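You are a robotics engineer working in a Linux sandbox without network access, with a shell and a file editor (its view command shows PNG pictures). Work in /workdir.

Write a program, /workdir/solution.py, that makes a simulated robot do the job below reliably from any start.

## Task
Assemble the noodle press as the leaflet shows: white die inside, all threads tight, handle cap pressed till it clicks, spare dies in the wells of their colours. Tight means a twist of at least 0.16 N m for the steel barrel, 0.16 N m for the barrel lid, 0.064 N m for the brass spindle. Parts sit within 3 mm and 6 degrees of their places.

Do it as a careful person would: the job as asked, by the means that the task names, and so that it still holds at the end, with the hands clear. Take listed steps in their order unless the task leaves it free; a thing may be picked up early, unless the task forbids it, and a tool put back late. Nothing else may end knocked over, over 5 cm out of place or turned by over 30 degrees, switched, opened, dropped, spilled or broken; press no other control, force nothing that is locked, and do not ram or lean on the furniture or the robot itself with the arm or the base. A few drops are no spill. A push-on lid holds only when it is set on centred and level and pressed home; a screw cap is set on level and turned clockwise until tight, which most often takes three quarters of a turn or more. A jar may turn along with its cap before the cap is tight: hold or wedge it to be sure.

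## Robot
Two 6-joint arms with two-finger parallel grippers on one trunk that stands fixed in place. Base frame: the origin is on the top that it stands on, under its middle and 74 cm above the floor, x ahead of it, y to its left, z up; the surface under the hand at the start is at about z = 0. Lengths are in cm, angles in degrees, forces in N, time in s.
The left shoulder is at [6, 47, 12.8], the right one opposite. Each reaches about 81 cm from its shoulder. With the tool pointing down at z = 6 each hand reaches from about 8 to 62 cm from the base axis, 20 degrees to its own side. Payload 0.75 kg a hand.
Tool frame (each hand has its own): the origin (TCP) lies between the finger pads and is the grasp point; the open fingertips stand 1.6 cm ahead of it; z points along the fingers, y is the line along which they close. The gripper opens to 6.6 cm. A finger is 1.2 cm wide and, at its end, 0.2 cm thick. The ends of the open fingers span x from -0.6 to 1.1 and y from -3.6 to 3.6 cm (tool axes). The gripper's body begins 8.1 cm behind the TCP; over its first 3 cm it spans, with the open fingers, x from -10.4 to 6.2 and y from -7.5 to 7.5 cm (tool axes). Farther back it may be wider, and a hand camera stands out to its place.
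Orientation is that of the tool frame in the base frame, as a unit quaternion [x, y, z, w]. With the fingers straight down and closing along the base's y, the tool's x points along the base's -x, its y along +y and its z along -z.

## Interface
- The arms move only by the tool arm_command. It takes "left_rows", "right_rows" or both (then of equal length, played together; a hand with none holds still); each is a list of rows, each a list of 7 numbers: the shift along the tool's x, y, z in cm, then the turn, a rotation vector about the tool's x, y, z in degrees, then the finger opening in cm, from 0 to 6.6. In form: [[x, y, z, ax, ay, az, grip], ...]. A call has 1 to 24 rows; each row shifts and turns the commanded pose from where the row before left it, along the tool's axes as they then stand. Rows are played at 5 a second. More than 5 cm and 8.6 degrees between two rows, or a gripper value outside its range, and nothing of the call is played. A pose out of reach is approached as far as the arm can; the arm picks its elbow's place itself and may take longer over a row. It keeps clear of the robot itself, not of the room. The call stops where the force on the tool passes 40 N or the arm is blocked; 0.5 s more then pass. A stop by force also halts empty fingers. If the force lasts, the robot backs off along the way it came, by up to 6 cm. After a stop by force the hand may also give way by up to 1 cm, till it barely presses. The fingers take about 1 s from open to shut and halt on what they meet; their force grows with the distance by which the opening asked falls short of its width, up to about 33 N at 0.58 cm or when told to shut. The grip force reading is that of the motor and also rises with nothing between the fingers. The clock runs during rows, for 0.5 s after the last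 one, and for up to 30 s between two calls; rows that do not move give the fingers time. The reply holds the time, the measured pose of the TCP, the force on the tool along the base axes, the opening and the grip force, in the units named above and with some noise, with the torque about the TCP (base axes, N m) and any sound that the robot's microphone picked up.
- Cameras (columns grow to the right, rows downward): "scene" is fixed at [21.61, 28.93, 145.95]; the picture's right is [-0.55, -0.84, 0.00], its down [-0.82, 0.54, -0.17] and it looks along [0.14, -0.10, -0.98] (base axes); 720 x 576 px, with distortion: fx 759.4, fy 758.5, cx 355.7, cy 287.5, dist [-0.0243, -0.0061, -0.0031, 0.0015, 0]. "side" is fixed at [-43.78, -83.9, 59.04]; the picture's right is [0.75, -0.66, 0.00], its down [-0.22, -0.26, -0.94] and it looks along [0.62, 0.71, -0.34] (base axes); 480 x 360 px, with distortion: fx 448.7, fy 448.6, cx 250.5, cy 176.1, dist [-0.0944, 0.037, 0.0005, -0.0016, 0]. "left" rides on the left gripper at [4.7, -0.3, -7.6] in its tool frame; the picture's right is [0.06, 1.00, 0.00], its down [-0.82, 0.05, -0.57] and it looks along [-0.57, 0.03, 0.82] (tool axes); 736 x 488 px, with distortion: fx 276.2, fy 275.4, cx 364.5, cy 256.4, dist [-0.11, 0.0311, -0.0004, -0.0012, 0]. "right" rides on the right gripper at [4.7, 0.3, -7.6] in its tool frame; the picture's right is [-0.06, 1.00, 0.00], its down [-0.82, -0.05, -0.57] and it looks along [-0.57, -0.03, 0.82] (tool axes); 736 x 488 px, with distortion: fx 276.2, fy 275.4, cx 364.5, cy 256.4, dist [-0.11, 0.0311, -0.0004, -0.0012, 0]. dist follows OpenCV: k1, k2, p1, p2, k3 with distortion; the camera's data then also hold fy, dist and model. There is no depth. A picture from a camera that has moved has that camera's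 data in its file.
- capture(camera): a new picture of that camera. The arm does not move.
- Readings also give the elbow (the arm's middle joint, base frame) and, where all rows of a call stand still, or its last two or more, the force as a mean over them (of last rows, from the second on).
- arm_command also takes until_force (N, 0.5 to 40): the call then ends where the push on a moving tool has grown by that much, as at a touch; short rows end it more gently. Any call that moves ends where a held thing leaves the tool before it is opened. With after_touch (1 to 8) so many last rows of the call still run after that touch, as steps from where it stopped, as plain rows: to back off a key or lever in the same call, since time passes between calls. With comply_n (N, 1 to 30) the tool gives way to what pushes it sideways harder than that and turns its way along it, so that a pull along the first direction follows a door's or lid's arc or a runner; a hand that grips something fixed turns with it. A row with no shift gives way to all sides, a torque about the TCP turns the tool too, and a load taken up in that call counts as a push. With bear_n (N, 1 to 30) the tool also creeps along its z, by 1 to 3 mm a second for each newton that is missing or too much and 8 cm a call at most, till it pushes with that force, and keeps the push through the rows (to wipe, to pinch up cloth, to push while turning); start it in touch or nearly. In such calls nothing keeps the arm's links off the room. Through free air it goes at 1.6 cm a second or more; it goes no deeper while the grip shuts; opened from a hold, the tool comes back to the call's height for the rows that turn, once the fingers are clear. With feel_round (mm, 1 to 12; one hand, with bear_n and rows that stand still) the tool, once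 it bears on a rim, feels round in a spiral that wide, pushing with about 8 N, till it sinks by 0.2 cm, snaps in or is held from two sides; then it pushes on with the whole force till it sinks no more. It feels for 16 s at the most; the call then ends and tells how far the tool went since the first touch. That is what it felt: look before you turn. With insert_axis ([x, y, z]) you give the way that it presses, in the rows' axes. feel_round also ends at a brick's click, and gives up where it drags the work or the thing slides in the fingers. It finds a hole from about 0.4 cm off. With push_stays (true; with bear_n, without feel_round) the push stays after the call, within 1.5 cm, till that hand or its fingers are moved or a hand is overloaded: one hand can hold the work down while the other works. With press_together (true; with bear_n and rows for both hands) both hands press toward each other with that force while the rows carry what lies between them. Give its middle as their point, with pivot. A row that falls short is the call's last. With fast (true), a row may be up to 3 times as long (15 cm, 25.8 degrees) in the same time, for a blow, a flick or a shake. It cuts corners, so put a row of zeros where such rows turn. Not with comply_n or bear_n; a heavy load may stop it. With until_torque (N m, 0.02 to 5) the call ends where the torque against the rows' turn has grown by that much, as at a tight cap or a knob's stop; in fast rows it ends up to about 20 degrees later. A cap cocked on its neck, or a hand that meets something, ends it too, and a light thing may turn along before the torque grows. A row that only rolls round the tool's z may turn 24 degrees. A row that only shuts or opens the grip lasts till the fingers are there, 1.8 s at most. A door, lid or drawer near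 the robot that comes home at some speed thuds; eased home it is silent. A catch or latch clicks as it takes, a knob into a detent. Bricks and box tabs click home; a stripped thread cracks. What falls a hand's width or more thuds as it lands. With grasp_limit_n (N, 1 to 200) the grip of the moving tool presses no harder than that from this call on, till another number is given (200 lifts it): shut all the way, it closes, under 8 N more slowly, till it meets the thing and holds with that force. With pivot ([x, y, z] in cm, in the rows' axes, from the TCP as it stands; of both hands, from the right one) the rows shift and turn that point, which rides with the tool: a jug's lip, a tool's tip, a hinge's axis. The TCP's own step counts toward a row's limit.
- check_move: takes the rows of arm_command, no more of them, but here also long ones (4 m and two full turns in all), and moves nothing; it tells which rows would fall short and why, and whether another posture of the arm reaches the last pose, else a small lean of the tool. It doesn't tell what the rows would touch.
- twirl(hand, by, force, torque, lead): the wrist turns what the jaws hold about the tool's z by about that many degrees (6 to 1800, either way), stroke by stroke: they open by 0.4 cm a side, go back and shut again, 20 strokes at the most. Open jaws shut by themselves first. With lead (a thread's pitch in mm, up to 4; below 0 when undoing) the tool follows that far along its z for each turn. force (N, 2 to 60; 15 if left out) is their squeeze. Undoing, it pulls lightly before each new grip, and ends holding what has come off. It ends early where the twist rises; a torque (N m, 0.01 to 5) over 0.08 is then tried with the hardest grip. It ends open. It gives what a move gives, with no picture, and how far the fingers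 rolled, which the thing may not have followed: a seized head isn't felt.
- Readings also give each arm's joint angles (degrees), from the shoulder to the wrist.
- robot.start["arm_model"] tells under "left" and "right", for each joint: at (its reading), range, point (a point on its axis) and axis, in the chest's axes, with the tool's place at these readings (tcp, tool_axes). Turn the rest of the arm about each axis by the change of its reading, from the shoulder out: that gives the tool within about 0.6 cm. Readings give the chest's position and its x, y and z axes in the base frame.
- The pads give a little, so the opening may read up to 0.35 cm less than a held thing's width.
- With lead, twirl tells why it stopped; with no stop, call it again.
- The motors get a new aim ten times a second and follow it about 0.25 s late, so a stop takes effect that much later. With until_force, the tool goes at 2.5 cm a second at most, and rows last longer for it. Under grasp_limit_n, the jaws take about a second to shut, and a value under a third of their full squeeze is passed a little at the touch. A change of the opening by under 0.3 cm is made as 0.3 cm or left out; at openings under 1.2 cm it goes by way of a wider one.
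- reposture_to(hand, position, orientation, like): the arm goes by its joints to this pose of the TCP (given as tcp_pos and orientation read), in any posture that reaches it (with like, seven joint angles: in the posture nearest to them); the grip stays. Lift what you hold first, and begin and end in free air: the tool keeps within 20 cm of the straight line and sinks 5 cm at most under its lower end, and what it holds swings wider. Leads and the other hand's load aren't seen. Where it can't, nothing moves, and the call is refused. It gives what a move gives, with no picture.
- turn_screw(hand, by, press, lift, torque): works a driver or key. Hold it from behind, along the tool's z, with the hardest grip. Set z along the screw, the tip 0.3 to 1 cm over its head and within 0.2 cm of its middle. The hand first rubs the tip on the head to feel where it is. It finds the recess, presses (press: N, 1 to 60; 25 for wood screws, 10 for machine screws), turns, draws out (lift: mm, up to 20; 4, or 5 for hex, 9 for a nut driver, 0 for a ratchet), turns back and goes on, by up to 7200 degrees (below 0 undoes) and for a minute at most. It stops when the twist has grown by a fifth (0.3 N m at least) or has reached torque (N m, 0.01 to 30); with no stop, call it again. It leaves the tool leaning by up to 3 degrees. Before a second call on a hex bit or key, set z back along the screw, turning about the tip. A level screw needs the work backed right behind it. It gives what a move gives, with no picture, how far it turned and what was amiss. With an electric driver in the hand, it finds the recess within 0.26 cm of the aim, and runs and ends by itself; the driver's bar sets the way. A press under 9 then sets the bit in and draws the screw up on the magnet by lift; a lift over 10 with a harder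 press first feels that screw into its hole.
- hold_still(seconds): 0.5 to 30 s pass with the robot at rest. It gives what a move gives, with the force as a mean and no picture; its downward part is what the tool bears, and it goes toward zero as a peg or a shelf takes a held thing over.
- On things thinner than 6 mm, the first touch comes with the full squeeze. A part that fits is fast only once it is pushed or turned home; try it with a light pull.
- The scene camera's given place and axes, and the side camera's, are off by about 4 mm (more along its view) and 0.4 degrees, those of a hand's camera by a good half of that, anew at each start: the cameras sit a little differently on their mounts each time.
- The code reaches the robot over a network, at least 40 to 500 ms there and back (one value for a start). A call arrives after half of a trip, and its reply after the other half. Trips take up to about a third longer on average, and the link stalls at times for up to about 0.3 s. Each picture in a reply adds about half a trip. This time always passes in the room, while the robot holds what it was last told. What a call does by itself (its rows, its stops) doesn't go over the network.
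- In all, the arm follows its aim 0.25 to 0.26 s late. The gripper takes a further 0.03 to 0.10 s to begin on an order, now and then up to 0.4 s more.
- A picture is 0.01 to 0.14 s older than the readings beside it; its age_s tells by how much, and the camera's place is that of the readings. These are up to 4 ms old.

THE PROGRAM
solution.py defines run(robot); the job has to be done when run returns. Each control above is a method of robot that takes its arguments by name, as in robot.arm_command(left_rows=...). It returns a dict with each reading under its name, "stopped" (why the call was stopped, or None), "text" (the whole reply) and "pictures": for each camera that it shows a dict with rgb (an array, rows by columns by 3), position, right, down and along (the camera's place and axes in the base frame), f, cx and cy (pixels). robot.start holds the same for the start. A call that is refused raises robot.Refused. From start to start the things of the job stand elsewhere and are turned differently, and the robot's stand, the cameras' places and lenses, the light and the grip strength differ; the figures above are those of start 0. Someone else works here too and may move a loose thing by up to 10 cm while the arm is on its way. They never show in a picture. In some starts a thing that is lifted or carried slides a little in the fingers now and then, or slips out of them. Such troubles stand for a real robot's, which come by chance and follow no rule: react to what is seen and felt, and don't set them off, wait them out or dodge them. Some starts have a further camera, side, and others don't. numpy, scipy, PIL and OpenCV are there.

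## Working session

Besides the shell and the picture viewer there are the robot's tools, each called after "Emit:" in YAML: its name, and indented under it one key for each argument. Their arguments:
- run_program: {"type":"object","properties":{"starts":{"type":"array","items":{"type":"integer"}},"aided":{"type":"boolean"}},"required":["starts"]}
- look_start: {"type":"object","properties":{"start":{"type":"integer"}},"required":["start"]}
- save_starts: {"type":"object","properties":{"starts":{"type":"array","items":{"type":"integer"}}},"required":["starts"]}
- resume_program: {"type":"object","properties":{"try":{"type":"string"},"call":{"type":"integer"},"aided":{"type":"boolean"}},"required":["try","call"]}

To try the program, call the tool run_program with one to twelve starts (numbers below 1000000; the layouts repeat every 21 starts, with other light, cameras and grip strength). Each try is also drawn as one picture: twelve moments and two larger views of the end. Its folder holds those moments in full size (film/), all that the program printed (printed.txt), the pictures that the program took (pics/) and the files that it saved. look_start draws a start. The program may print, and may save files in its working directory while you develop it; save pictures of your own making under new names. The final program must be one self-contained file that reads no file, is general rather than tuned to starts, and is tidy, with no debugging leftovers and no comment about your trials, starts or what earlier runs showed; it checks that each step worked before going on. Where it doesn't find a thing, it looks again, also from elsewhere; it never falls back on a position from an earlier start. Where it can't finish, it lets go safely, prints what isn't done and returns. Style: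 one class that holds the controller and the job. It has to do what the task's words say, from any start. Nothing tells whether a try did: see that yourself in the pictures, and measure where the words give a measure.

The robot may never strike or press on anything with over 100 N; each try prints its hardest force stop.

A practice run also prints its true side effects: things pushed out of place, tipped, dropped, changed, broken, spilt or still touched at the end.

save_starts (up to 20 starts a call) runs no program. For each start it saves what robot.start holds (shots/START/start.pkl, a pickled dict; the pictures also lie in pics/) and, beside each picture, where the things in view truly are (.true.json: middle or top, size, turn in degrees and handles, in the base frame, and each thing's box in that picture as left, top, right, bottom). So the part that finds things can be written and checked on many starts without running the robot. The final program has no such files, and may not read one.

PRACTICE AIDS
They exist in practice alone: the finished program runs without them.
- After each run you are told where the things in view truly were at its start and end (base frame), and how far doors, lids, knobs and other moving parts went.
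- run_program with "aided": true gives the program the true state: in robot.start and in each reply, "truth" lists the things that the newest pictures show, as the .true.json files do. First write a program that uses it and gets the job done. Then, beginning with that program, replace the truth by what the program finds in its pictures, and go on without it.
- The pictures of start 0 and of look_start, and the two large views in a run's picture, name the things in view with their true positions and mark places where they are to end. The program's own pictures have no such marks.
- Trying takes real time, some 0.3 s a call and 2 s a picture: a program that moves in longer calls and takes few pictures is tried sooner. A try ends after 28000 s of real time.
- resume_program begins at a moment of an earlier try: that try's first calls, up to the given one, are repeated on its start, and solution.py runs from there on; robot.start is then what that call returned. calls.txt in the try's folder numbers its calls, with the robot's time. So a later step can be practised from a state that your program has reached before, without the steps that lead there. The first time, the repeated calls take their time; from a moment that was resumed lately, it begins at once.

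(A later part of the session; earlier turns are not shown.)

```bash
cd /workdir; cat src/e_arm.py src/f_grips.py
```

```text
# ---------------------------------------------------------------- arm and hand

OPEN = 6.6
TIPS = 1.6              # how far the fingertips stand ahead of the TCP
LOWEST = np.array([-110, -60, 11, -100, 14, -168])
HIGHEST = np.array([110, 77, 152, 100, 120, 168])
STIFFNESS = np.array([43, 265, 227, 10.4, 37, 10.4]) * 100 * np.radians(1) ** 2     # N cm a degree, for each degree

# How far an arm's joints, its camera's mount and its base may be off what is read.
DOUBTS = (2, 1.5, 1.5, 4, 4, 4), (0.13, 0.13, 0.28, 0.2, 0.2, 0.2), (0.25, 0.25, 0.2, 0.4, 0.4, 0.01)

# Corners of a shut finger, on the side of +y.
FINGER = np.array([(-0.3, 0, 1.6), (0.9, 0, 1.6), (-0.3, 0.3, 1.6), (0.9, 0.3, 1.6),
                   (-2.8, 0, -5.5), (2.8, 0, -5.5), (-2.8, 4.2, -5.5), (2.8, 4.2, -5.5),
                   (-2.8, 0, -8.1), (2.8, 0, -8.1), (-2.8, 4.2, -8.1), (2.8, 4.2, -8.1)])


def links(arm, q):
    """Poses of elbow, wrist and tool at the joint angles q."""
    q = np.moveaxis(q, -1, 0)
    elbow = arm.root @ rz(q[0]) @ ry(q[1]) @ shift(z=arm.lengths[0])
    wrist = elbow @ ry(q[2]) @ shift(z=arm.lengths[1])
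    return elbow, wrist, wrist @ rz(q[3]) @ ry(q[4]) @ rz(q[5]) @ shift(z=arm.lengths[2])


def forward(arm, q):
    return links(arm, q)[2]


def inverse(arm, T):
    """Joint angles of a tool pose, with the elbow up; a pose out of reach gets a straight arm."""
    upper, fore, hand = arm.lengths
    T = inv(arm.root) @ T
    way = T[..., :3, 3] - hand * T[..., :3, 2]
    bend = np.arccos(np.clip((norm(way) ** 2 - upper ** 2 - fore ** 2) / (2 * upper * fore), -1, 1))
    lift = np.arctan2(norm(way[..., :2]), way[..., 2]) - np.arctan2(fore * np.sin(bend), upper + fore * np.cos(bend))
    rest = ry(-np.degrees(lift + bend)) @ rz(-heading(way)) @ T
    return np.degrees(np.stack([np.radians(heading(way)), lift, bend, np.arctan2(rest[..., 1, 2], rest[..., 0, 2]),
                                np.arccos(np.clip(rest[..., 2, 2], -1, 1)),
                                np.arctan2(rest[..., 2, 1], -rest[..., 2, 0])], -1))


def strain(arm, T):
    """How awkward a true tool pose is for the arm; infinite where it is out of reach."""
    q = inverse(arm, T) - arm.offset
    room = np.minimum(q - LOWEST, HIGHEST - q)
    cost = (np.maximum(1 - room / [20, 10, 16, 60, 20, 40], 0) ** 2).sum(-1)
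    return np.where((room > 0).all(-1), cost, np.inf)


def block(corner, other, spacing):
    return np.array(list(product(*[np.linspace(a, b, int(np.ceil(abs(b - a) / spacing)) + 1)
                                   for a, b in zip(corner, other)])))


def hand_balls(width):
    """Balls (x, y, z, radius) that fill the hand, in the tool frame, with a margin that grows from the tips back."""
    finger = []
    for z in (1.5, 1.1, 0.5, -0.3, -1.3, -2.5, -4, -5.5, -7):
        low, high, thick = (np.interp(-z, [-TIPS, 5.5], FINGER[rows, axis]) for rows, axis in (([0, 4], 0), ([1, 5], 0), ([2, 6], 1)))
        radius = min(thick / 2, TIPS - z, 1.0)
        for x, y in product(np.linspace(low + radius, high - radius, 3), (radius, thick - radius)):
            finger.append((x, y + width / 2, z, radius))
    body = np.vstack([block((-2.2, -4.2, -9.4), (2.2, 4.2, -12), 2.2), block((-9.1, -1.2, -9.6), (-4, 1.2, -12), 2.6),
                      block((4.9, -0.8, -7.6), (4.9, 0.8, -9), 2)])
    wrist = [(0, 0, z, 3.8) for z in (-14, -17, -20)]
    balls = np.vstack([finger, np.array(finger) * [1, -1, 1, 1], np.c_[body, np.full(len(body), 1.4)], wrist])
    balls[:, 3] += np.clip(0.05 * (1 - balls[:, 2]), 0, 0.5)
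    return balls


def finger_mask(view, width):
    """Which pixels of a hand's camera, posed in the tool frame, are free of the fingers."""
    free = np.ones(view.free.shape, np.uint8)
    for side in (-1, 1):
        points = (FINGER + [0, width / 2, 0]) * [1, side, 1]
        points = np.vstack([np.linspace(a, b, 16) for a, b in product(points[:4], points[4:])])
        local = apply(inv(view.T), points)
        uv = pixels(view, points[norm(local[:, :2]) < 3 * local[:, 2]])
        cv2.fillConvexPoly(free, cv2.convexHull(uv.astype(np.int32)), 0)
    return cv2.erode(free, np.ones((5, 5), np.uint8))


def trail(arm, q, side):
    """How far the joints' aims lead their angles; side runs from -1 to 1 with the way each joint last turned."""
    load = 43 * np.sin(np.radians(q[1])) + 30 * np.sin(np.radians(q[1] + q[2]))
    sag = np.array([0, 0.5 - 0.023 * load, 0.2, 0.25, 0, 0])
    friction = np.array([0.16, 0.35 + 0.011 * load, 0.4, 0.2, 0.3, 0.25])
    return sag + side * friction


def joint_line(a, b):
    return np.linspace(a, b, int(np.abs((b - a) * [1, 1, 1, 0.5, 0.5, 0.3]).max() / 1.2) + 2)


def straight_line(arm, A, B):
    step = step_of(inv(A) @ B)
    count = int(max(norm(step[:3]) / 0.5, norm(step[3:]) / 2)) + 2
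    return inverse(arm, np.array([A @ nudge(share * step) for share in np.linspace(0, 1, count)]))


# ---------------------------------------------------------------- grips

def grips(site, width, reach, leans, cost=0.0, aside=0.25):
    """Ways to close the fingers along the y of a site on a part, with their tips reach beyond it."""
    return [Record(T=site @ ry(lean) @ DOWN @ shift(-aside, 0, reach - TIPS), width=width, cost=cost + (lean / 60) ** 2)
            for lean in leans]


def leans(most, step=15):
    return np.arange(-most, most + 1, step)


GRIPS = {
    'bowl': [g for a in (0, 180) for g in grips(shift(0, 5.0, 3.3) @ rx(-18) @ rz(a), 0.4, 0.7, leans(30))],
    'pillar': [*grips(shift(z=4.9), 1.8, 1.1, leans(30)), *grips(shift(z=4.7), 1.8, 0.4, leans(90), 0.2)],
    'bridge': [g for a in range(-90, 90, 30) for g in grips(shift(z=1.5) @ rz(90 + a), 4.9, 0.35, [0], abs(a) / 100)
               + grips(shift(z=1.62) @ rz(90 + a), 4.9, 0.3, [-15, 15], 0.3 + abs(a) / 100)],
    'die': [*grips(shift(z=1.3), 4.2, 0.42, [0]), *grips(shift(z=1.35), 4.2, 0.25, leans(30), 0.1),
            *grips(shift(z=1), 4.2, 0.3, leans(45), 0.3)],
    'barrel': grips(shift(z=4.3), 4.82, 1.3, leans(45)),
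    'piston': grips(shift(z=3.3), 1.4, 0.5, leans(30)) + grips(shift(z=2.8), 1.4, 0.6, leans(45), 0.3),
    'lid': [*grips(shift(z=0.7), 5.78, 0.5, [0]), *grips(shift(z=0.85), 5.78, 0.25, leans(45), 0.1),
            *grips(shift(z=2), 2.39, 0.36, [0], 0.6), *grips(shift(z=2.1), 2.39, 0.3, [-15, 15], 0.7)],
    'spindle': grips(shift(z=3.25), 2.56, 0.5, leans(90, 10)),
    'handle': [*grips(shift(z=0.65), 2.5, 0.5, [0]), *grips(shift(z=0.8), 2.5, 0.3, leans(30), 0.1)],
    'cap': [*grips(shift(z=0.75), 2, 0.55, [0]), *grips(shift(z=0.85), 2, 0.3, leans(45), 0.1)],
}


def symmetries(kind):
    """The turns that leave a part as it was."""
    turns = rz(np.arange(0, 360, 15 if kind in ROUND else 180))
    if kind in ('pillar', 'handle'):
        return np.vstack([turns, turns @ about((0, 0, middle(kind)), rx(180))])
    return turns


def eased(arm, T):
    """The tool pose T, leaning about its fingertips as little as brings it well within reach."""
    tips = apply(T, [0, 0, TIPS])
    outward = rz(heading(tips - arm.shoulder))
    for lean in range(0, 40, 2):
        leaned = about(tips, outward @ ry(-lean) @ inv(outward)) @ T
        if inverse(arm, leaned)[2] - arm.offset[2] > LOWEST[2] + 6:
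            return leaned
    return T


def opening(grip):
    return min(grip.width + 1.4, OPEN)


def lies(kind):
    """The ways in which a part may be set down on a level."""
    if kind == 'spindle':
        return rz(np.arange(0, 360, 30)) @ ry(90)
    if kind == 'pillar':
        return np.array([rz(0), *(rz(np.arange(0, 180, 30)) @ ry(90))])
    return rz(np.arange(0, 180, 180 if kind in ROUND else 30))
```

```bash
cd /workdir; cat src/g_control.py
```

```text
class Failure(Exception):
    """A step did not come out as it should."""


class NoodlePress:
    """The controller of both arms, and the job."""

    def __init__(self, robot):
        self.robot = robot
        self.left, self.right = self.arms = [self.make_arm(side) for side in ('left', 'right')]
        self.foot = self.board = None
        self.things = []
        self.sights = []
        self.views = []
        self.room = []
        self.unseen = [fixture('unseen', prism(rectangle(10, 70, -40, 58), 0, 8.5))]

    # ------------------------------------------------------------ readings

    def make_arm(self, side):
        start = self.robot.start
        model = start['arm_model'][side]
        joints = np.array([*(model['point'][k] for k in (1, 3, 5)), model['tcp']])
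        arm = Record(side=side, shoulder=np.round(joints[0] + start['chest position'], 1),
                     lengths=norm(np.diff(joints, axis=0)), offset=np.zeros(6), remount=np.zeros(6),
                     side_of_play=np.zeros(6), bias=np.zeros(6), grip=OPEN, held=None, hold=None, parked=False)
        arm.root = shift(*arm.shoulder)
        arm.nominal = Record(root=arm.root, lengths=arm.lengths)
        self.read(arm, start)
        self.relax(arm)
        arm.lens = make_view(start['pictures'][side])
        arm.mount = inv(arm.aim) @ arm.lens.T
        arm.base = fixture('base', lathe([(0, 0), (11, 0), (11, 2.5), (6.5, 4), (6.5, 16), (0, 16)],
                                         shift(*arm.shoulder[:2])))
        return arm

    @staticmethod
    def read(arm, reply):
        T = shift(*reply[arm.side + '_tcp_pos'])
        T[:3, :3] = Rotation.from_quat(reply[arm.side + '_orientation']).as_matrix()
        arm.q, arm.width = inverse(arm.nominal, T), reply[arm.side + '_width']
        arm.force, arm.torque = np.array(reply[arm.side + '_force']), np.array(reply[arm.side + '_torque'])

    @staticmethod
    def tool(arm):
        """The true pose of an arm's tool."""
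        return forward(arm, arm.q + arm.offset)

    def call(self, arm, control, **arguments):
        reply = getattr(self.robot, control)(**arguments)
        for each in self.arms:
            self.read(each, reply)
        if arm.held:
            arm.held.T = self.tool(arm) @ arm.hold
        return reply

    # ------------------------------------------------------------ moving

    def send(self, arm, aims, **options):
        """Plays commanded poses, one a row; tells why the arm stopped, if it did."""
        rows, T = [], arm.aim
        for aim in aims:
            step = step_of(inv(T) @ aim)
            count = int(max(norm(step[:3]) / 4.8, norm(step[3:]) / 8.3)) + 1
            for A in [between(T, aim, (k + 1) / count) for k in range(count)]:
                rows.append([*map(float, step_of(inv(T) @ A).round(6)), float(arm.grip)])
                T = A
        for k in range(0, len(rows), 24):
            reply = self.call(arm, 'arm_command', **{arm.side + '_rows': rows[k:k + 24]}, **options)
            if reply['stopped']:
                self.relax(arm)
                return reply['stopped']
        arm.aim = T
        return None

    @staticmethod
    def relax(arm):
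        """After a stop, the arm is aimed at where it stands."""
        arm.aim = forward(arm.nominal, arm.q)
        arm.side_of_play, arm.bias = np.zeros(6), np.zeros(6)

    def follow(self, arm, path, pace=2.6, rest=0, free=True, **options):
        """Runs along true joint angles at pace cm a row, leading each joint by its sag and friction."""
        steps = step_of(inv(forward(arm, path[:-1])) @ forward(arm, path[1:]))
        way = np.r_[0, np.cumsum(np.maximum(norm(steps[:, :3]), norm(steps[:, 3:]) / 2.8) + 1e-9)]
        count = int(way[-1] / pace) + 1
        shares = np.ones(count) if count < 3 else np.r_[0.5, np.ones(count - 1), 0.5]
        marks = way[-1] * np.cumsum(shares) / shares.sum()
        aims, last = [], arm.q
        for q in np.stack([np.interp(marks, way, angles) for angles in path.T], 1) - arm.offset:
            arm.side_of_play = np.clip(arm.side_of_play + (q - last) / 0.12, -1, 1)
            aims.append(forward(arm.nominal, q + trail(arm, q, arm.side_of_play) + arm.bias))
            last = q
        stop = self.send(arm, aims + rest * aims[-1:], **options)
        if free and not stop:
            lead = trail(arm, arm.q, arm.side_of_play)
            arm.bias += 0.8 * (inverse(arm.nominal, arm.aim) - arm.q - lead - arm.bias)
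            if norm((forward(arm, arm.q + arm.bias) - forward(arm, arm.q))[:3, 3]) > 2:
                arm.bias, arm.aim = np.zeros(6), forward(arm.nominal, arm.q + lead)
        return stop

    def slide(self, arm, T, pace=1.0, **options):
        """Moves the tool straight to T."""
        return self.follow(arm, straight_line(arm, self.tool(arm), T), pace, **options)

    def settle(self, arm, T, within=0.05, tries=6):
        """Brings the tool to T in free air, closely in all but height."""
        for _ in range(tries):
            now = self.tool(arm)
            miss = (T - now)[:3, 3]
            if norm(miss[:2]) < within and abs(miss[2]) < 0.4 and norm(step_of(inv(now) @ T)[3:]) < 0.7:
                return
            if self.slide(arm, shift(z=-miss[2]) @ T if abs(miss[2]) < 0.4 else T, rest=1):
                raise Failure('the arm was stopped')

    def set_grip(self, arm, width, **options):
        arm.grip = float(np.clip(width, 0, OPEN))
        self.send(arm, [arm.aim] * 2, **options)

    # ------------------------------------------------------------ keeping clear

    def obstacles(self, arm, *but, other_arm=True):
        other = self.other(arm)
        elbow, wrist, tool = links(other, other.q + other.offset)
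        fore = lathe([(0, 0), (5, 0), (5, other.lengths[1]), (0, other.lengths[1])], wrist @ shift(z=-other.lengths[1]))
        hand = lathe([(0, -22), (11, -22), (11, -6), (5, 2), (0, 2)], tool)
        return [TABLE, POST, *self.room, *self.unseen, arm.base, other.base,
                *other_arm * [fixture('other arm', fore, hand)], *self.rest_of(arm.held, *but)]

    @staticmethod
    def clearance(arm, q, width, obstacles, load=None):
        """For each set of true joint angles, the room round hand, forearm and the points of a load."""
        elbow, wrist, tool = links(arm, q)
        balls = hand_balls(width)
        if load is not None:
            balls = np.vstack([balls, np.c_[load, np.zeros(len(load))]])
        fore = np.linspace(elbow[:, :3, 3], wrist[:, :3, 3], 6, axis=1)
        points = np.concatenate([apply(tool, balls[:, :3]), fore], 1)
        return (gaps(obstacles, points, 7) - np.r_[balls[:, 3], np.full(6, 4.5)]).min(1)

    @staticmethod
    def raised(arm, T, height, reach):
        """T at that height, drawn in toward the shoulder till the wrist is within reach of it."""
        T = shift(z=max(height - T[2, 3], 0)) @ T
        way = T[:3, 3] - arm.lengths[2] * T[:3, 2] - arm.shoulder
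        beyond = norm(way[:2]) - np.sqrt(max(reach ** 2 - way[2] ** 2, 400))
        return shift(*-max(beyond, 0) * unit(way[:2])) @ T

    def route(self, arm, goal):
        """The lowest way to goal that keeps clear, as true joint angles."""
        start, obstacles = self.tool(arm), self.obstacles(arm)
        load = apply(arm.hold, corners(arm.held)) if arm.held else None
        width = max(arm.width, arm.grip)
        ends = self.clearance(arm, inverse(arm, np.array([start, goal])), width, obstacles, load)
        best = -np.inf, None
        for height, reach in [(0, 60), *product((6, 9, 12, 16, 20, 24, 28), (59.5, 52, 44))]:
            stops = inverse(arm, np.array([start, self.raised(arm, start, height, reach),
                                           self.raised(arm, goal, height, reach), goal]))
            path = np.vstack([joint_line(a, b) for a, b in zip(stops, stops[1:])])
            if height and not np.isfinite(strain(arm, forward(arm, stops[1:3]))).all():
                continue
            tips = forward(arm, path)[:, :3, 3]
            need = np.minimum(1.8, np.minimum(*(room - 0.15 + 0.3 * norm(tips - end)
                                                for room, end in zip(ends, tips[[0, -1]]))))
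            spare = (self.clearance(arm, path, width, obstacles, load) - need).min()
            if spare >= 0:
                return path
            if spare > best[0]:
                best = spare, path
        if best[0] < -1:
            raise Failure('there is no clear way for the %s arm' % arm.side)
        return best[1]

    def travel(self, arm, goal, rest=0):
        if not np.isfinite(strain(arm, goal)):
            raise Failure('a pose is out of reach of the %s arm' % arm.side)
        if self.follow(arm, self.route(arm, goal), rest=rest):
            raise Failure('the %s arm was stopped on its way' % arm.side)

    def park(self, arm):
        way = -np.sign(arm.shoulder[1]) * 14
        self.travel(arm, shift(*arm.shoulder[:2], 20) @ rz(way) @ shift(23) @ DOWN)
        arm.parked = True

    # ------------------------------------------------------------ looking

    @staticmethod
    def camera(arm, q):
        """The true pose of a hand's camera at the read joint angles q."""
        return forward(arm, q + arm.offset) @ arm.mount @ nudge(arm.remount)

    def look(self, arm):
        """A view from a hand's camera, with the fingers masked."""
        view = make_view(self.robot.capture(camera=arm.side)['pictures'][arm.side])
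        view.q = arm.q = inverse(arm.nominal, view.T @ inv(arm.mount))
        view.T, view.arm = self.camera(arm, view.q), arm
        view.free = finger_mask(posed(view, arm.mount @ nudge(arm.remount)), arm.width)
        return view

    def outlooks(self, arm, target, distances, leans=(0, 15, 30, 45)):
        """Tool poses in reach and in free air whose camera has target in the open part of its picture."""
        turns = np.array([rz(a) @ ry(lean) @ rz(b) @ DOWN for lean in leans
                          for a in range(0, 360, 30 if lean else 360) for b in range(0, 360, 30)])
        poses = np.vstack([shift(*target) @ turns @ shift(*-apply(arm.mount, d * unit(np.array([0, -0.42, 1]))))
                           for d in distances])
        poses = poses[strain(arm, poses) < 0.8]
        if len(poses):
            poses = poses[self.clearance(arm, inverse(arm, poses), OPEN, self.obstacles(arm)) > 2]
        return poses

    def find_foot_and_board(self):
        """In the scene, the foot is the largest blue patch, with its wells to one side; the board is the wood round it."""
        view = make_view(self.robot.capture(camera='scene')['pictures']['scene'])
        grid = block((5, -50, 2), (75, 60, 2), CELL).reshape(351, 551, 3)
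        red, green, blue = sample(view.image, pixels(view, grid)).transpose(2, 0, 1)
        is_blue = (blue > 1.3 * red + 4) & (blue > green)
        plate, wood = (largest_patch(mask) for mask in (is_blue, (red > 1.15 * green) & (green > 1.2 * blue)))
        wells = cv2.erode(np.uint8(plate & ~is_blue), np.ones((7, 7))) > 0
        if plate.sum() * CELL ** 2 < 220 or wood.sum() * CELL ** 2 < 1800 or not wells.any():
            return
        middle_of_plate = grid[plate].mean(0)
        foot = shift(*middle_of_plate[:2], 1.2) @ rz(heading(middle_of_plate - grid[wells].mean(0))) @ shift(2.9)
        place, size, yaw = cv2.minAreaRect(np.float32(grid[wood][:, :2]))
        board = shift(*place) @ rz(wrap(yaw + 90 * (size[0] > size[1]), 180))
        self.foot, self.board = thing('foot', foot), thing('board', board)
        for t in (self.foot, self.board):
            t.T = fit([t], [view], t.T, [2, 2, 1e-3, 1e-3, 1e-3, 10], blurs=(6, 4, 2.5, 1.5, 1)).motion @ t.T

    def sight_foot(self, arm):
        """Looks at the foot and adds what that tells about the arm to the calibration."""
        view = self.look(arm)
        if sum(s.arm is arm for s in self.sights) < 3:
            aim_view(view, [self.foot], 70)
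        found = fit([self.foot], [view], view.T, [1.5, 1.5, 1.5, 4, 4, 4], blurs=(8, 5, 3, 2, 1.2, 0.8, 0.6))
        if found.score > 0.55 and found.count > 120:
            doubt = inv(found.information) + np.diag([0.03, 0.03, 0.03, 0.08, 0.08, 0.08]) ** 2
            self.sights.append(Record(arm=arm, view=view, q=view.q, weight=np.linalg.cholesky(inv(doubt)).T,
                                      seen=inv(view.T) @ found.motion @ self.foot.T))
            self.calibrate()

    def calibrate(self):
        """Fits the joints' offsets, the cameras' mounts, the arms' bases and the foot's place to the sights of it."""
        spread = np.r_[2, 2, 5, np.tile(np.ravel(DOUBTS), 2)]

        def misfit(x):
            values = x * spread
            self.foot.T = self.rough_foot @ shift(*values[:2]) @ rz(values[2])
            for arm, (offset, remount, root) in zip(self.arms, values[3:].reshape(2, 3, 6)):
                arm.offset, arm.remount, arm.root = offset, remount, arm.nominal.root @ nudge(root)
            steps = step_of(np.array([inv(self.camera(s.arm, s.q)) @ self.foot.T @ inv(s.seen) for s in self.sights]))
            return np.r_[x, np.ravel([s.weight @ step for s, step in zip(self.sights, steps)])]
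        self.fitted = least_squares(misfit, self.fitted, loss='soft_l1', f_scale=3, max_nfev=12).x
        misfit(self.fitted)

    def learn_arm(self, arm, wanted=9):
        """Looks at the foot from postures as unlike as they can be."""
        poses = self.outlooks(arm, apply(self.foot.T, [-3, 0, PLATE]), (21, 27))
        q = inverse(arm, poses) * [1.5, 1.5, 1, 1, 1, 0.4]
        distance = norm(q - q[strain(arm, poses).argmin()])
        chosen = [distance.argmin()]
        while len(chosen) < min(wanted + 4, len(poses)):
            chosen.append(distance.argmax())
            distance = np.minimum(distance, norm(q - q[chosen[-1]]))
        order, rest = chosen[:1], chosen[1:wanted]
        while rest:
            order.append(min(rest, key=lambda k: norm(q[k] - q[order[-1]])))
            rest.remove(order[-1])
        for k in order + chosen[wanted:]:
            self.travel(arm, poses[k], rest=1)
            self.sight_foot(arm)
            if sum(s.arm is arm for s in self.sights) >= wanted:
                return
        if sum(s.arm is arm for s in self.sights) < 5:
            raise Failure('the %s camera does not make out the foot' % arm.side)

    def survey(self, arm, points, views, times=3, most=12, distances=(27,)):
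        """Adds views from this hand till each of the points that it can see has been seen so many times."""
        targets = points[np.unique((points[:, :2] / 11).round(), axis=0, return_index=True)[1]]
        poses = np.vstack([self.outlooks(arm, target, distances, (0, 20, 35))[::3] for target in targets])
        if not len(poses):
            return
        lens = posed(arm.lens, arm.mount)
        lens.free = finger_mask(lens, OPEN)
        seen = np.array([worth(posed(lens, T @ arm.mount), points) for T in poses])
        need = times - sum((worth(view, points) for view in views), np.zeros(len(points)))
        q, chosen = inverse(arm, poses) * [1.5, 1.5, 1, 0.7, 0.7, 0.5], []
        while len(chosen) < most:
            gain = seen @ np.maximum(need, 0)
            for k in chosen:
                gain *= np.minimum(norm(poses[:, :3, 3] - poses[k, :3, 3]) / 8, 1)
            if gain.max() < 0.03 * len(points):
                break
            chosen.append(gain.argmax())
            need = need - seen[chosen[-1]]
        here = arm.q * [1.5, 1.5, 1, 0.7, 0.7, 0.5]
        while chosen:
            k = min(chosen, key=lambda k: norm(q[k] - here))
            chosen.remove(k)
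            here = q[k]
            self.travel(arm, poses[k], rest=1)
            views.append(self.look(arm))

    def ground(self, low=(12, -38), high=(64, 55)):
        """Points all over the free table and board between two corners."""
        points = block((*low, 1.2), (*high, 1.2), 3.5)
        return points[gaps([POST, *self.room, self.left.base, self.right.base], points) > 1]

    def search(self, parts, views, low=(9, -41), high=(67, 58), turns=None):
        """Finds the parts in the views, each where it fits best; one that isn't found has no pose."""
        for part in parts:
            part.T = None
        views = [without(view, [self.foot, self.board]) for view in views]
        volume = edge_volume(views, low, high, 9)
        free = gaps(self.room, volume.grid + [0, 0, 0.3], 1) > 0
        off_board = gaps([posed(self.board, shift(z=-30) @ self.board.T @ np.diag([1, 1, 50, 1]))], volume.grid)
        levels = [(0, free & (off_board > -2)), (1.2, off_board < 2)]
        explained = [self.foot, self.board]
        for part in parts:
            known = [t for t in self.things if t.T is not None]
            for t in known:
                if not any(t is e for e in explained):
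                    explain(volume, t)
                    explained.append(t)
            part.score = 0.42
            tried = turns or stances(part.kind, heading(self.board.T[:, 0]))
            sunk = [(0.2, off_board < 0), (1.2, off_board < 0)]
            for poses in candidates(volume, part.kind, tried, sunk if part.kind == 'holder' else levels, 7):
                if has_tint(posed(part, poses[0]), best_views(views, centre(posed(part, poses[0]))), known):
                    score, T = locate(part, poses, views, known)
                    if score > part.score and self.lies_well(posed(part, T), known):
                        part.score, part.T = score, T
                if part.score > 0.68:
                    break

    def lies_well(self, part, known):
        """Whether a part at its pose rests on something, and is not sunk into anything."""
        if part.kind == 'holder':
            return tilt(part.T) < 8 and gaps([t for t in known if t is not self.board], centre(part) + [[0, 0, 0.9]]) > 0.8
        return -0.55 < gaps([TABLE, *known], apply(part.T, corners(part))).min() < 0.55

    def get_bearings(self):
        """Calibrates both arms on the foot, and finds the board and all that lies about."""
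        for arm in self.arms:
            self.park(arm)
        for _ in range(3):
            if not self.foot:
                self.find_foot_and_board()
        if not self.foot:
            raise Failure('the foot and its board are not in view')
        self.rough_foot, self.fitted = self.foot.T, np.zeros(39)
        self.room = surroundings(self.board.T)
        self.things += [self.foot, self.board]
        for arm in self.arms:
            self.use(arm)
            self.learn_arm(arm)
            self.views += [s.view for s in self.sights if s.arm is arm]
            points = self.ground()
            self.survey(arm, points[(points[:, 1] > self.foot.T[1, 3] - 5) == (arm is self.left)], self.views)
            self.park(arm)
        for view in self.views:
            view.T = self.camera(view.arm, view.q)
        self.take_stock()

    def take_stock(self):
        T = shift(*(self.foot.T - self.rough_foot)[:2, 3]) @ self.board.T
        self.board.T = fit([posed(self.board, T)], self.views, T, [1, 1, 1e-3, 1e-3, 1e-3, 2], [self.foot],
                           (10, 6, 4, 2, 1)).motion @ T
        self.room = surroundings(self.board.T)
        self.parts = [thing(kind, tint=tint) for kind, tint in PARTS]
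        self.things += self.parts
        self.search(self.parts, self.views)
        self.unseen = []
```

```bash
cd /workdir; cat src/h_job.py dev/hooks.py dev/off.py dev/show.py dev/build.py dev/x2.py dev/x3.py dev/t_plan.py
```

```text
    # ------------------------------------------------------------ planning

    def other(self, arm):
        return self.right if arm is self.left else self.left

    def offers(self, arm, part, T, above=0.0, also=()):
        """For each grip on a part at the pose T, the least cost and the pose of the part that gives it."""
        poses = T @ symmetries(part.kind)
        obstacles = [*self.obstacles(arm, part, other_arm=False), *also]
        costs, chosen = [], []
        for grip in GRIPS[part.kind]:
            tools = poses @ grip.T
            cost = strain(arm, tools) + strain(arm, shift(z=above) @ tools) + (tilt(tools @ DOWN) / 60) ** 2
            tried = [k for k in np.argsort(cost) if cost[k] < 4 and tools[k, 2, 2] < 0.1]
            room = np.full(len(cost), -1.0)
            if tried:
                q = inverse(arm, np.vstack([tools[tried], tools[tried] @ shift(z=-3)]))
                room[tried] = self.clearance(arm, q, opening(grip), obstacles).reshape(2, -1).min(0)
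            cost = np.where(room > 0.03, cost + 0.6 * np.maximum(1 - room / 0.6, 0) ** 2, np.inf)
            costs.append(cost.min() + grip.cost / 2)
            chosen.append(poses[cost.argmin()])
        return np.array(costs), chosen

    def direct(self, part, start, goal, above, arms):
        """The cheapest way for one of the arms to carry a part from start to goal in one grip."""
        best = Record(cost=np.inf)
        for arm in arms:
            places, ends = self.offers(arm, part, goal, above)
            if np.isfinite(places).any():
                picks, starts = self.offers(arm, part, start)
                k = (picks + places).argmin()
                if picks[k] + places[k] < best.cost:
                    best = Record(cost=picks[k] + places[k], arm=arm, grip=GRIPS[part.kind][k], start=starts[k], goal=ends[k])
        return best

    def free_spots(self, part):
        """Level places with room for a part, and how much room each has."""
        radius = norm((corners(part) - [0, 0, middle(part.kind)])[:, :2]).max()
        spots = block((8, -26, 0), (50, 42, 0), 2)
        inside = -np.max(np.abs(apply(inv(self.board.T), spots)[:, :2]) - [17, 37], 1)
        spots[:, 2] = np.where(inside > 0, 1.2, 0)
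        others = [t for t in self.obstacles(self.left, part, self.board, other_arm=False) if t is not TABLE]
        room = np.min([gaps(others, spots + [0, 0, z], 12) for z in (0.5, 3)], 0) - radius
        good = (room > 1.2) & (np.abs(inside) > radius + 0.5)
        return spots[good], room[good]

    def relay(self, part, goal, above):
        """The cheapest way to set a part down where it can be taken to the goal in one grip."""
        picks = {arm.side: self.offers(arm, part, part.T) for arm in self.arms}
        places = {arm.side: self.offers(arm, part, goal, above)[0] for arm in self.arms}
        best = Record(cost=np.inf)
        spots, room = self.free_spots(part)
        for first, second in product(self.arms, self.arms):
            (pick, starts), place = picks[first.side], places[second.side]
            if pick.min() + place.min() >= best.cost:
                continue
            far = np.max([norm(spots[:, :2] - arm.shoulder[:2]) for arm in (first, second)], 0)
            rank = np.abs(far - 40) / 6 + norm(spots - part.T[:3, 3]) / 60 - np.minimum(room, 5) / 2
            for _ in range(min(6, len(spots))):
                spot = spots[rank.argmin()]
                rank[norm(spots - spot) < 4] += 10
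                for R in lies(part.kind):
                    T = shift(*spot[:2]) @ resting(thing(part.kind, R @ shift(z=-middle(part.kind))), spot[2])
                    drops, ends = self.offers(first, part, T, 1)
                    k = (pick + drops).argmin()
                    if pick[k] + drops[k] + place.min() < best.cost:
                        cost = pick[k] + drops[k] + (self.offers(second, part, T)[0] + place).min()
                        if cost < best.cost:
                            best = Record(cost=cost, arm=first, grip=GRIPS[part.kind][k], start=starts[k], goal=ends[k])
        return best

    # ------------------------------------------------------------ handling

    def use(self, arm):
        if not self.other(arm).parked:
            self.park(self.other(arm))
        arm.parked = False

    def rest_of(self, *but):
        return [t for t in self.things if t.T is not None and not any(t is b for b in but)]

    def refit(self, part, views, spread=(0.5, 0.5, 0.15, 3, 3, 5)):
        """Fits a part, near where it is thought to be, to the views."""
        return fit([part], views, shift(*centre(part)), spread, self.rest_of(part), (7, 4, 2.5, 1.5, 1, 0.7))

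    def take(self, plan, part):
        """Grasps a part and lifts it."""
        arm, grip = plan.arm, plan.grip
        self.use(arm)
        part.T, arm.grip = plan.start, opening(grip)
        self.travel(arm, eased(arm, part.T @ grip.T @ shift(z=-5)), rest=1)
        found = self.refit(part, [self.look(arm)])
        self.note('take', part.name, found.score, found.count, found.step)
        if found.score < 0.35:
            raise Failure('the %s is not where it was' % part.name)
        part.T = found.motion @ part.T
        tool = part.T @ grip.T
        self.move(arm, tool @ shift(z=-2))
        self.settle(arm, tool @ shift(z=-2), 0.1)
        self.move(arm, tool, pace=0.6, free=False)
        self.note('at', step_of(inv(tool) @ self.tool(arm)))
        self.set_grip(arm, 0)
        self.note('width', arm.width, grip.width, step_of(inv(tool) @ self.tool(arm)))
        arm.held, arm.hold = part, inv(self.tool(arm)) @ part.T
        self.move(arm, eased(arm, shift(z=3) @ self.tool(arm)))
        self.note('width', arm.width)

    def move(self, arm, T, **options):
        stop = self.slide(arm, T, rest=1, **options)
        if stop:
            raise Failure('the %s arm was stopped: %s' % (arm.side, stop))

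    def sight_load(self, arm, view):
        """Corrects where the load sits in the hand."""
        part = arm.held
        part.T = forward(arm, view.q + arm.offset) @ arm.hold
        found = fit([part], [view], self.tool(arm) @ shift(z=1), [0.25, 0.1, 0.25, 2, 5, 2], (), (5, 3, 2, 1.2, 0.8, 0.6))
        self.note('load', found.score, found.count, found.step)
        part.T = found.motion @ part.T
        arm.hold = inv(forward(arm, view.q + arm.offset)) @ part.T

    def sight_press(self, arm, view):
        """How the press seems shifted in a view."""
        found = fit([self.foot], [view], self.foot.T, [0.06, 0.06, 0.06, 1e-3, 1e-3, 0.1], self.rest_of(self.foot, self.board),
                    (2, 1.2, 0.8, 0.6))
        self.note('press', found.score, found.count, found.step)
        return found.motion

    def push(self, arm, point, force, rest=2):
        """Bears straight down on a point of the hand or its load; the push stays."""
        q = arm.q + arm.offset
        lever = (apply(forward(arm, q + 0.1 * np.eye(6)), apply(inv(forward(arm, q)), point)) - point)[:, 2] / 0.1
        give = -force * lever / STIFFNESS
        arm.side_of_play = np.where(np.abs(give) > 0.1, np.sign(give), arm.side_of_play)
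        aim = arm.q + trail(arm, arm.q, arm.side_of_play) + arm.bias
        return self.send(arm, [forward(arm.nominal, aim + share * give) for share in (0.2, 0.4, 0.6, 0.8, *rest * [1])])

    def lower(self, arm, goal, depth, on_press=True):
        """Brings the load over its goal, corrects by sight and lowers it; tells how much higher it stays."""
        part = arm.held
        self.travel(arm, shift(z=depth + 1.2) @ goal @ inv(arm.hold), rest=1)
        view = self.look(arm)
        self.sight_load(arm, view)
        if on_press:
            goal = self.sight_press(arm, view) @ goal
        tool = goal @ inv(arm.hold)
        self.move(arm, shift(z=depth + 0.4) @ tool, pace=0.5)
        self.settle(arm, shift(z=depth + 0.4) @ tool)
        self.note('over', step_of(inv(goal) @ part.T), arm.force)
        self.look(arm)
        self.move(arm, shift(z=-0.1) @ tool, pace=0.3, free=False)
        self.note('down', step_of(inv(goal) @ part.T), arm.force)
        return goal

    def let_go(self, arm, width, back=5):
        part, arm.held = arm.held, None
        self.set_grip(arm, width)
        self.move(arm, eased(arm, self.tool(arm) @ shift(z=-back)))

    # ------------------------------------------------------------ the job

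    def steps(self):
        """The parts in the leaflet's order, each with its place on the foot and how deep it goes in."""
        named = {p.name: p for p in self.parts}
        pillars = [p for p in self.parts if p.kind == 'pillar']
        return [(named['bowl'], shift(z=PLATE), 0.5),
                (pillars[0], shift(0, -SPAN, 1.57), 1.13), (pillars[1], shift(0, SPAN, 1.57), 1.13),
                (named['bridge'], shift(z=7.34) @ rz(90), 1.13),
                (named['white die'], shift(z=8.35), 0.75),
                (named['barrel'], shift(z=8.37), 1.6),
                (named['piston'], shift(z=10.8), 3.4),
                (named['lid'], shift(z=13.3), 0.9),
                (named['spindle'], shift(z=14), 1.6),
                (named['handle'], shift(z=17.8) @ rz(90), 2),
                (named['cap'], shift(z=19), 0.8),
                *((named[tint + ' die'], shift(*xy, PLATE + 0.08), 0.5) for tint, xy in WELLS.items())]


# ======== development hooks (not part of the final program)
import os as _os, pickle as _pickle, time as _time, types as _types, traceback as _tb
np.set_printoptions(linewidth=200, suppress=True, precision=2)
def _plain(a): return Record(**{k: v for k, v in vars(a).items() if k not in ('base', 'held', 'lens')})
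class _Out(_pickle.Pickler):
    def persistent_id(self, o):
        if isinstance(o, _types.FunctionType) and globals().get(o.__name__) is o: return ('f', o.__name__)
        for k, v in SHAPES.items():
            if o is v: return ('s', k)
        if isinstance(o, np.ndarray) and o.ndim == 3 and o.shape[0] > 400 and o.shape[2] == 3: return ('i', cv2.imencode('.jpg', np.clip(o, 0, 255).astype(np.uint8), [cv2.IMWRITE_JPEG_QUALITY, 97])[1].tobytes())
        if isinstance(o, np.ndarray) and o.shape == (488, 736): return ('m', cv2.imencode('.png', o)[1].tobytes())
class _In(_pickle.Unpickler):
    def persistent_load(self, p):
        if p[0] == 'i': return cv2.imdecode(np.frombuffer(p[1], np.uint8), 1).astype(np.float32)
        if p[0] == 'm': return cv2.imdecode(np.frombuffer(p[1], np.uint8), 0)
        return globals()[p[1]] if p[0] == 'f' else SHAPES[p[1]]
class _Counting:
    def __init__(self, robot, d): self._r, self._d, self.start, self.Refused = robot, d, robot.start, getattr(robot, 'Refused', Exception)
    def __getattr__(self, name):
        def f(**kw):
            d = self._d; r = getattr(self._r, name)(**kw); d.ncall += 1; d.now = r.get('time', d.now); d.reply = r
            extra = {k: v for k, v in kw.items() if 'rows' not in k}
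            text = ' '.join(l for l in r['text'].split('\n') if not l.startswith(('left', 'right', 'chest', 'time')))
            if name != 'capture' and (r['stopped'] or extra or not text.strip().startswith('All ')and text.strip() not in ('', 'ok')): d.log(name, extra, r['stopped'], '|', text)
            return r
        return f
class Dev(NoodlePress):
    SKIP = ('robot', 'logf', 'moves', 'reply', 't0')
    def __init__(self, robot, restore=None, log=True):
        self.moves = []; self.nview = 0; self.ncall = 0; self.tag = ''; self.now = 0; self.t0 = _time.time(); self.logf = None
        if log:
            _os.makedirs('obs', exist_ok=True); self.logf = open('log.txt', 'w')
        if restore:
            self.__dict__.update(_In(open(restore, 'rb')).load()); self.robot = robot and _Counting(robot, self)
            if robot:
                for arm in self.arms: self.read(arm, robot.start)
        else: super().__init__(_Counting(robot, self))
    def log(self, *a):
        print('[%d %.0fs]' % (self.ncall, self.now), *['%.2f' % x if isinstance(x, (float, np.floating)) else x for x in a], file=self.logf, flush=True)
    note = log
    def save(self, name, views=False):
        state = {k: v for k, v in vars(self).items() if k not in self.SKIP}
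        if not views: state.update(views=[], sights=[Record(**{**vars(s), 'view': None}) for s in self.sights])
        _Out(open('ck_%s.pkl' % name, 'wb')).dump(state); self.log('CHECKPOINT', name)
    def follow(self, arm, path, *a, **kw):
        stop = super().follow(arm, path, *a, **kw)
        self.moves.append(dict(side=arm.side, call=self.ncall, goal=path[-1] - arm.offset, start=path[0] - arm.offset, q=arm.q, aim=inverse(arm.nominal, arm.aim), play=arm.side_of_play.copy(), bias=arm.bias.copy(), stop=stop, kw=kw, force=arm.force, held=arm.held and arm.held.name))
        return stop
    def look(self, arm):
        v = super().look(arm)
        pic = dict(self.reply['pictures'][arm.side]); pic['rgb'] = cv2.imencode('.png', pic['rgb'])[1]
        _pickle.dump(dict(pic=pic, side=arm.side, T=v.T, q=v.q, width=arm.width, tool=self.tool(arm), tag=self.tag, call=self.ncall, held=arm.held and arm.held.name, hold=arm.hold,
                          free=cv2.imencode('.png', v.free)[1], things=[(t.name, t.kind, t.T) for t in self.things], truth=self.reply.get('truth')), open('obs/%03d.pkl' % self.nview, 'wb'))
        if self.tag: self.log('view', self.nview)
        v.number = self.nview; self.nview += 1
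        return v
    def dump(self):
        _pickle.dump(dict(moves=self.moves, arms=[_plain(a) for a in self.arms], foot=self.foot and self.foot.T,
                          sights=[(s.arm.side, s.q, s.weight, s.seen) for s in self.sights]), open('obs/end.pkl', 'wb'))
    def part(self, name, k=0): return [p for p in self.parts if p.name == name][k]
    def truth(self, name):
        for t in (self.reply.get('truth') or {}).get('things', []) if isinstance(self.reply.get('truth'), dict) else (self.reply.get('truth') or []):
            if name.split()[-1] in t['name'] and name.split()[0] in t['name']: self.log('truth', t['name'], t['centre'], t['yaw'], t['tilt'])
    def feel(self, arm, most, step=0.25):
        T0 = self.tool(arm)
        for k in range(1, int(most / step) + 1):
            T = shift(z=-k * step) @ T0; self.slide(arm, T, rest=1, free=False); lag = (self.tool(arm) - T)[2, 3]
            if lag > 0.2: break
        self.log('felt', k, lag, step_of(inv(self.foot.T) @ (arm.held.T if arm.held else self.tool(arm))), arm.force, arm.width)
"""offline helpers: the sources plus loading of logged views"""
import glob, pickle, sys, time
exec(''.join(open(f).read() for f in sorted(glob.glob('/workdir/src/*.py')) + ['/workdir/dev/hooks.py']))
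sys.path.insert(0, '/workdir/dev')
from montage import montage
np.set_printoptions(linewidth=200, suppress=True, precision=2)
def rundir(run, start=None): return sorted(glob.glob('/workdir/runs/%03d_start%s' % (run, '*' if start is None else start)))[0]
def obs(d, k):
    o = pickle.load(open('%s/obs/%03d.pkl' % (d, k), 'rb')); o['pic']['rgb'] = cv2.imdecode(o['pic']['rgb'], 1)
    v = make_view(o['pic']); v.T = o['T']; v.free = cv2.imdecode(o['free'], 0); v.o = Record(**o); v.rgb = o['pic']['rgb']; v.number = k; v.q = o['q']
    return v
def allobs(d, tag=None):
    out = []
    for f in sorted(glob.glob(d + '/obs/[0-9][0-9][0-9].pkl')):
        if tag is None or pickle.load(open(f, 'rb'))['tag'].startswith(tag): out.append(obs(d, int(f[-7:-4])))
    return out
def end(d): return pickle.load(open(d + '/obs/end.pkl', 'rb'))
def known(v, *names): return [thing(k, T, n) for n, k, T in v.o.things if T is not None and (not names or n in names or k in names)]
def draw(v, things=(), hiders=(), box=None, size=None, mask=True, gain=1.0, spacing=4):
    img = np.clip(v.rgb[:, :, ::-1] * gain, 0, 255).astype(np.uint8).copy()
    if mask: cv2.drawContours(img, cv2.findContours(1 - v.free, cv2.RETR_LIST, cv2.CHAIN_APPROX_SIMPLE)[0], -1, (255, 0, 255), 1)
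    uv = outline(v, things, hiders, spacing)[1] if things else np.zeros((0, 2))
    A = np.eye(3)[:2]
    if size:
        if box is None: box = (*(uv.min(0) + uv.max(0)) / 2, np.ptp(uv, axis=0).max() * 0.65 + 6) if len(uv) else (368, 244, 368)
        z = size / 2 / box[2]; A = np.array([[z, 0, size / 2 - z * box[0]], [0, z, size / 2 - z * box[1]]])
        img = cv2.warpAffine(img, A, (size, size), flags=cv2.INTER_CUBIC)
    for u in uv @ A[:, :2].T + A[:, 2]: cv2.circle(img, tuple((u * 16).round().astype(int).tolist()), 13, (0, 255, 0), -1, cv2.LINE_AA, 4)
    return img
def restored(run, start, name='stock'): return Dev(None, '%s/ck_%s.pkl' % (rundir(run, start), name), log=False)
"""show.py RUN START [-s size] [-b u,v,half] [-n] views... : crops of logged views with the model overlay"""
from off import *
import argparse
p=argparse.ArgumentParser(); p.add_argument('run',type=int); p.add_argument('start'); p.add_argument('views',type=int,nargs='+'); p.add_argument('-s',type=int,default=400); p.add_argument('-b',default='368,170,170'); p.add_argument('-n',action='store_true'); p.add_argument('-c',type=int,default=3); p.add_argument('-g',type=float,default=1.2)
a=p.parse_args(); d=rundir(a.run,a.start); tiles=[]
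for k in a.views:
    v=obs(d,k); T=[] if a.n else [t for t in known(v) if t.kind!='board' and norm(t.T[:3,3]-v.T[:3,3])<30]
    img=draw(v,T,box=tuple(map(float,a.b.split(','))),size=a.s,mask=False,gain=a.g,spacing=5); cv2.putText(img,str(k),(4,16),0,.6,(0,0,255),2); tiles.append(img)
while len(tiles)%a.c: tiles.append(0*tiles[0])
cv2.imwrite('/workdir/out/m.png',np.vstack([np.hstack(tiles[i:i+a.c]) for i in range(0,len(tiles),a.c)]))
"""build.py [dev-script]: joins src/*.py (and, for development, the hooks and a script) into solution.py"""
import sys, glob
src = ''.join(open(f).read() for f in sorted(glob.glob('/workdir/src/*.py')))
if len(sys.argv) > 1:
    src += open('/workdir/dev/hooks.py').read() + open(sys.argv[1]).read()
open('/workdir/solution.py', 'w').write(src)
compile(src, 'solution.py', 'exec')
def run(robot):
    d = Dev(robot, '/workdir/runs/010_start9/ck_stock2.pkl'); d.tag = 'job'
    try:
        for k, (part, place, depth) in enumerate(d.steps()[:6]):
            d.log('=====', part.name)
            goal = d.foot.T @ place
            plan = d.direct(part, part.T, goal, depth + 1.2, d.arms); arm = plan.arm
            d.take(plan, part)
            if part.kind == 'barrel':
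                d.lower(arm, shift(z=1.2) @ plan.goal, depth - 1); d.feel(arm, 2); d.look(arm); d.truth(part.name); d.save('barrel_on')
                r = d.call(arm, 'twirl', hand=arm.side, by=720, force=20, torque=0.22, lead=2); d.log(step_of(inv(d.foot.T) @ d.tool(arm)), arm.width, arm.torque)
                d.relax(arm); d.look(arm); d.truth(part.name); arm.grip = OPEN
            else:
                goal = d.lower(arm, plan.goal, depth); d.look(arm); d.truth(part.name)
            d.let_go(arm, opening(plan.grip))
            part.T = plan.goal; v = d.look(arm); f = d.refit(part, [v], (.3, .3, .4, 3, 3, 3)); d.log('after', f.score, f.count, f.step); d.truth(part.name)
            part.placed = True; d.save('s%d' % k)
        d.park(d.left)
    except Exception: d.log(_tb.format_exc()); print('FAILED')
    finally:
        d.dump(); print('real %.0f robot %.0f calls %d' % (_time.time() - d.t0, d.now, d.ncall))
def run(robot):
    d = Dev(robot, '/workdir/runs/012_start9/ck_s5.pkl'); d.tag = 'job'; arm = d.left; rec = []; tw = []
    try:
        part = d.part('barrel'); part.T = d.foot.T @ shift(0, 0.05, 8.7)
        arm.grip = OPEN
        d.travel(arm, shift(44, 28, 14) @ rz(-20) @ DOWN, rest=1)
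        q0 = arm.q + trail(arm, arm.q, 0); sg = np.array([1, -1, 1, 1, -1, 1])
        r = d.call(arm, 'reposture_to', hand='left', position=list(forward(arm.nominal, q0)[:3, 3]), orientation=list(Rotation.from_matrix(forward(arm.nominal, q0)[:3, :3]).as_quat()), like=[float(x) for x in d.reply['left_joint angles']])
        arm.aim = forward(arm.nominal, q0); arm.bias[:] = 0; d.log('repost', arm.q - q0, r['left_joint angles'], q0)
        for amp in (0, .15, -.15, .3, -.3, .6, -.6, 1.2, -1.2, 2.4, -2.4, 0):
            a = q0 + amp * sg; t0 = d.now
            d.send(arm, [forward(arm.nominal, a)]); rec.append((t0, d.now, a, arm.q, d.reply['left_joint angles']))
            for w in (0.5, 1, 2, 4):
                d.call(arm, 'hold_still', seconds=w); rec.append((t0, d.now, a, arm.q, d.reply['left_joint angles']))
        arm.side_of_play[:] = 0; high = False
        for n in range(4):
            tools = part.T @ symmetries('barrel') @ shift(z=4.3) @ DOWN @ shift(z=-0.3)
            q = inverse(arm, tools); T = tools[np.abs(q[:, 5] + 140).argmin()]
            if n == 0: d.travel(arm, shift(z=4) @ T, rest=1); d.move(arm, T)
            else: d.follow(arm, joint_line(arm.q + arm.offset, inverse(arm, T)), pace=3, rest=1)
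            d.settle(arm, T, 0.08); d.set_grip(arm, 0); T = d.tool(arm); a = 0
            while a < 280:
                a += 1.5 if high else 10
                stop = d.slide(arm, shift(z=-0.15 - 0.25 * a / 360) @ T @ rz(a), pace=3, rest=2, free=False); high = high or abs(arm.torque[2]) > 0.11
                d.log('tw %.1f q %.2f lag %.2f z %.2f' % (a, arm.q[5], inverse(arm.nominal, arm.aim)[5] - arm.q[5], d.tool(arm)[2, 3]), arm.torque, arm.width)
                if stop or abs(arm.torque[2]) > 1.5: break
            d.look(arm); d.truth('steel barrel'); d.truth('press bridge')
            if high: break
            d.set_grip(arm, 6); part.T = shift(z=-0.2) @ part.T; d.save('b%d' % n)
    except Exception: d.log(_tb.format_exc()); print('FAILED')
    finally:
        _pickle.dump(rec, open('rec.pkl', 'wb'))
        d.dump(); print('real %.0f robot %.0f calls %d' % (_time.time() - d.t0, d.now, d.ncall))
from off import *
def show(p): return 'none' if not np.isfinite(p.cost) else '%s c%.2f g%d lean %d->%d at %s'%(p.arm.side,p.cost,[g is p.grip for g in GRIPS[p.kind]].index(True),tilt(p.start@p.grip.T@DOWN),tilt(p.goal@p.grip.T@DOWN),p.goal[:3,3].round(0))
for s in map(int,sys.argv[3:]):
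    d=restored(int(sys.argv[1]),s,sys.argv[2]); print('start',s)
    for part,place,depth in d.steps():
        goal=d.foot.T@place; t=time.time(); out=part.name
        p=d.direct(part,part.T,goal,depth+1.2,d.arms); p.kind=part.kind; out+=' direct '+show(p)
        if p.cost>2.5:
            p=d.relay(part,goal,depth+1.2); p.kind=part.kind; out+=' | relay '+show(p)
            if np.isfinite(p.cost):
                p=d.direct(part,p.goal,goal,depth+1.2,d.arms); p.kind=part.kind; out+=' | '+show(p)
        print(out,'%.1fs'%(time.time()-t)); part.T=goal
```

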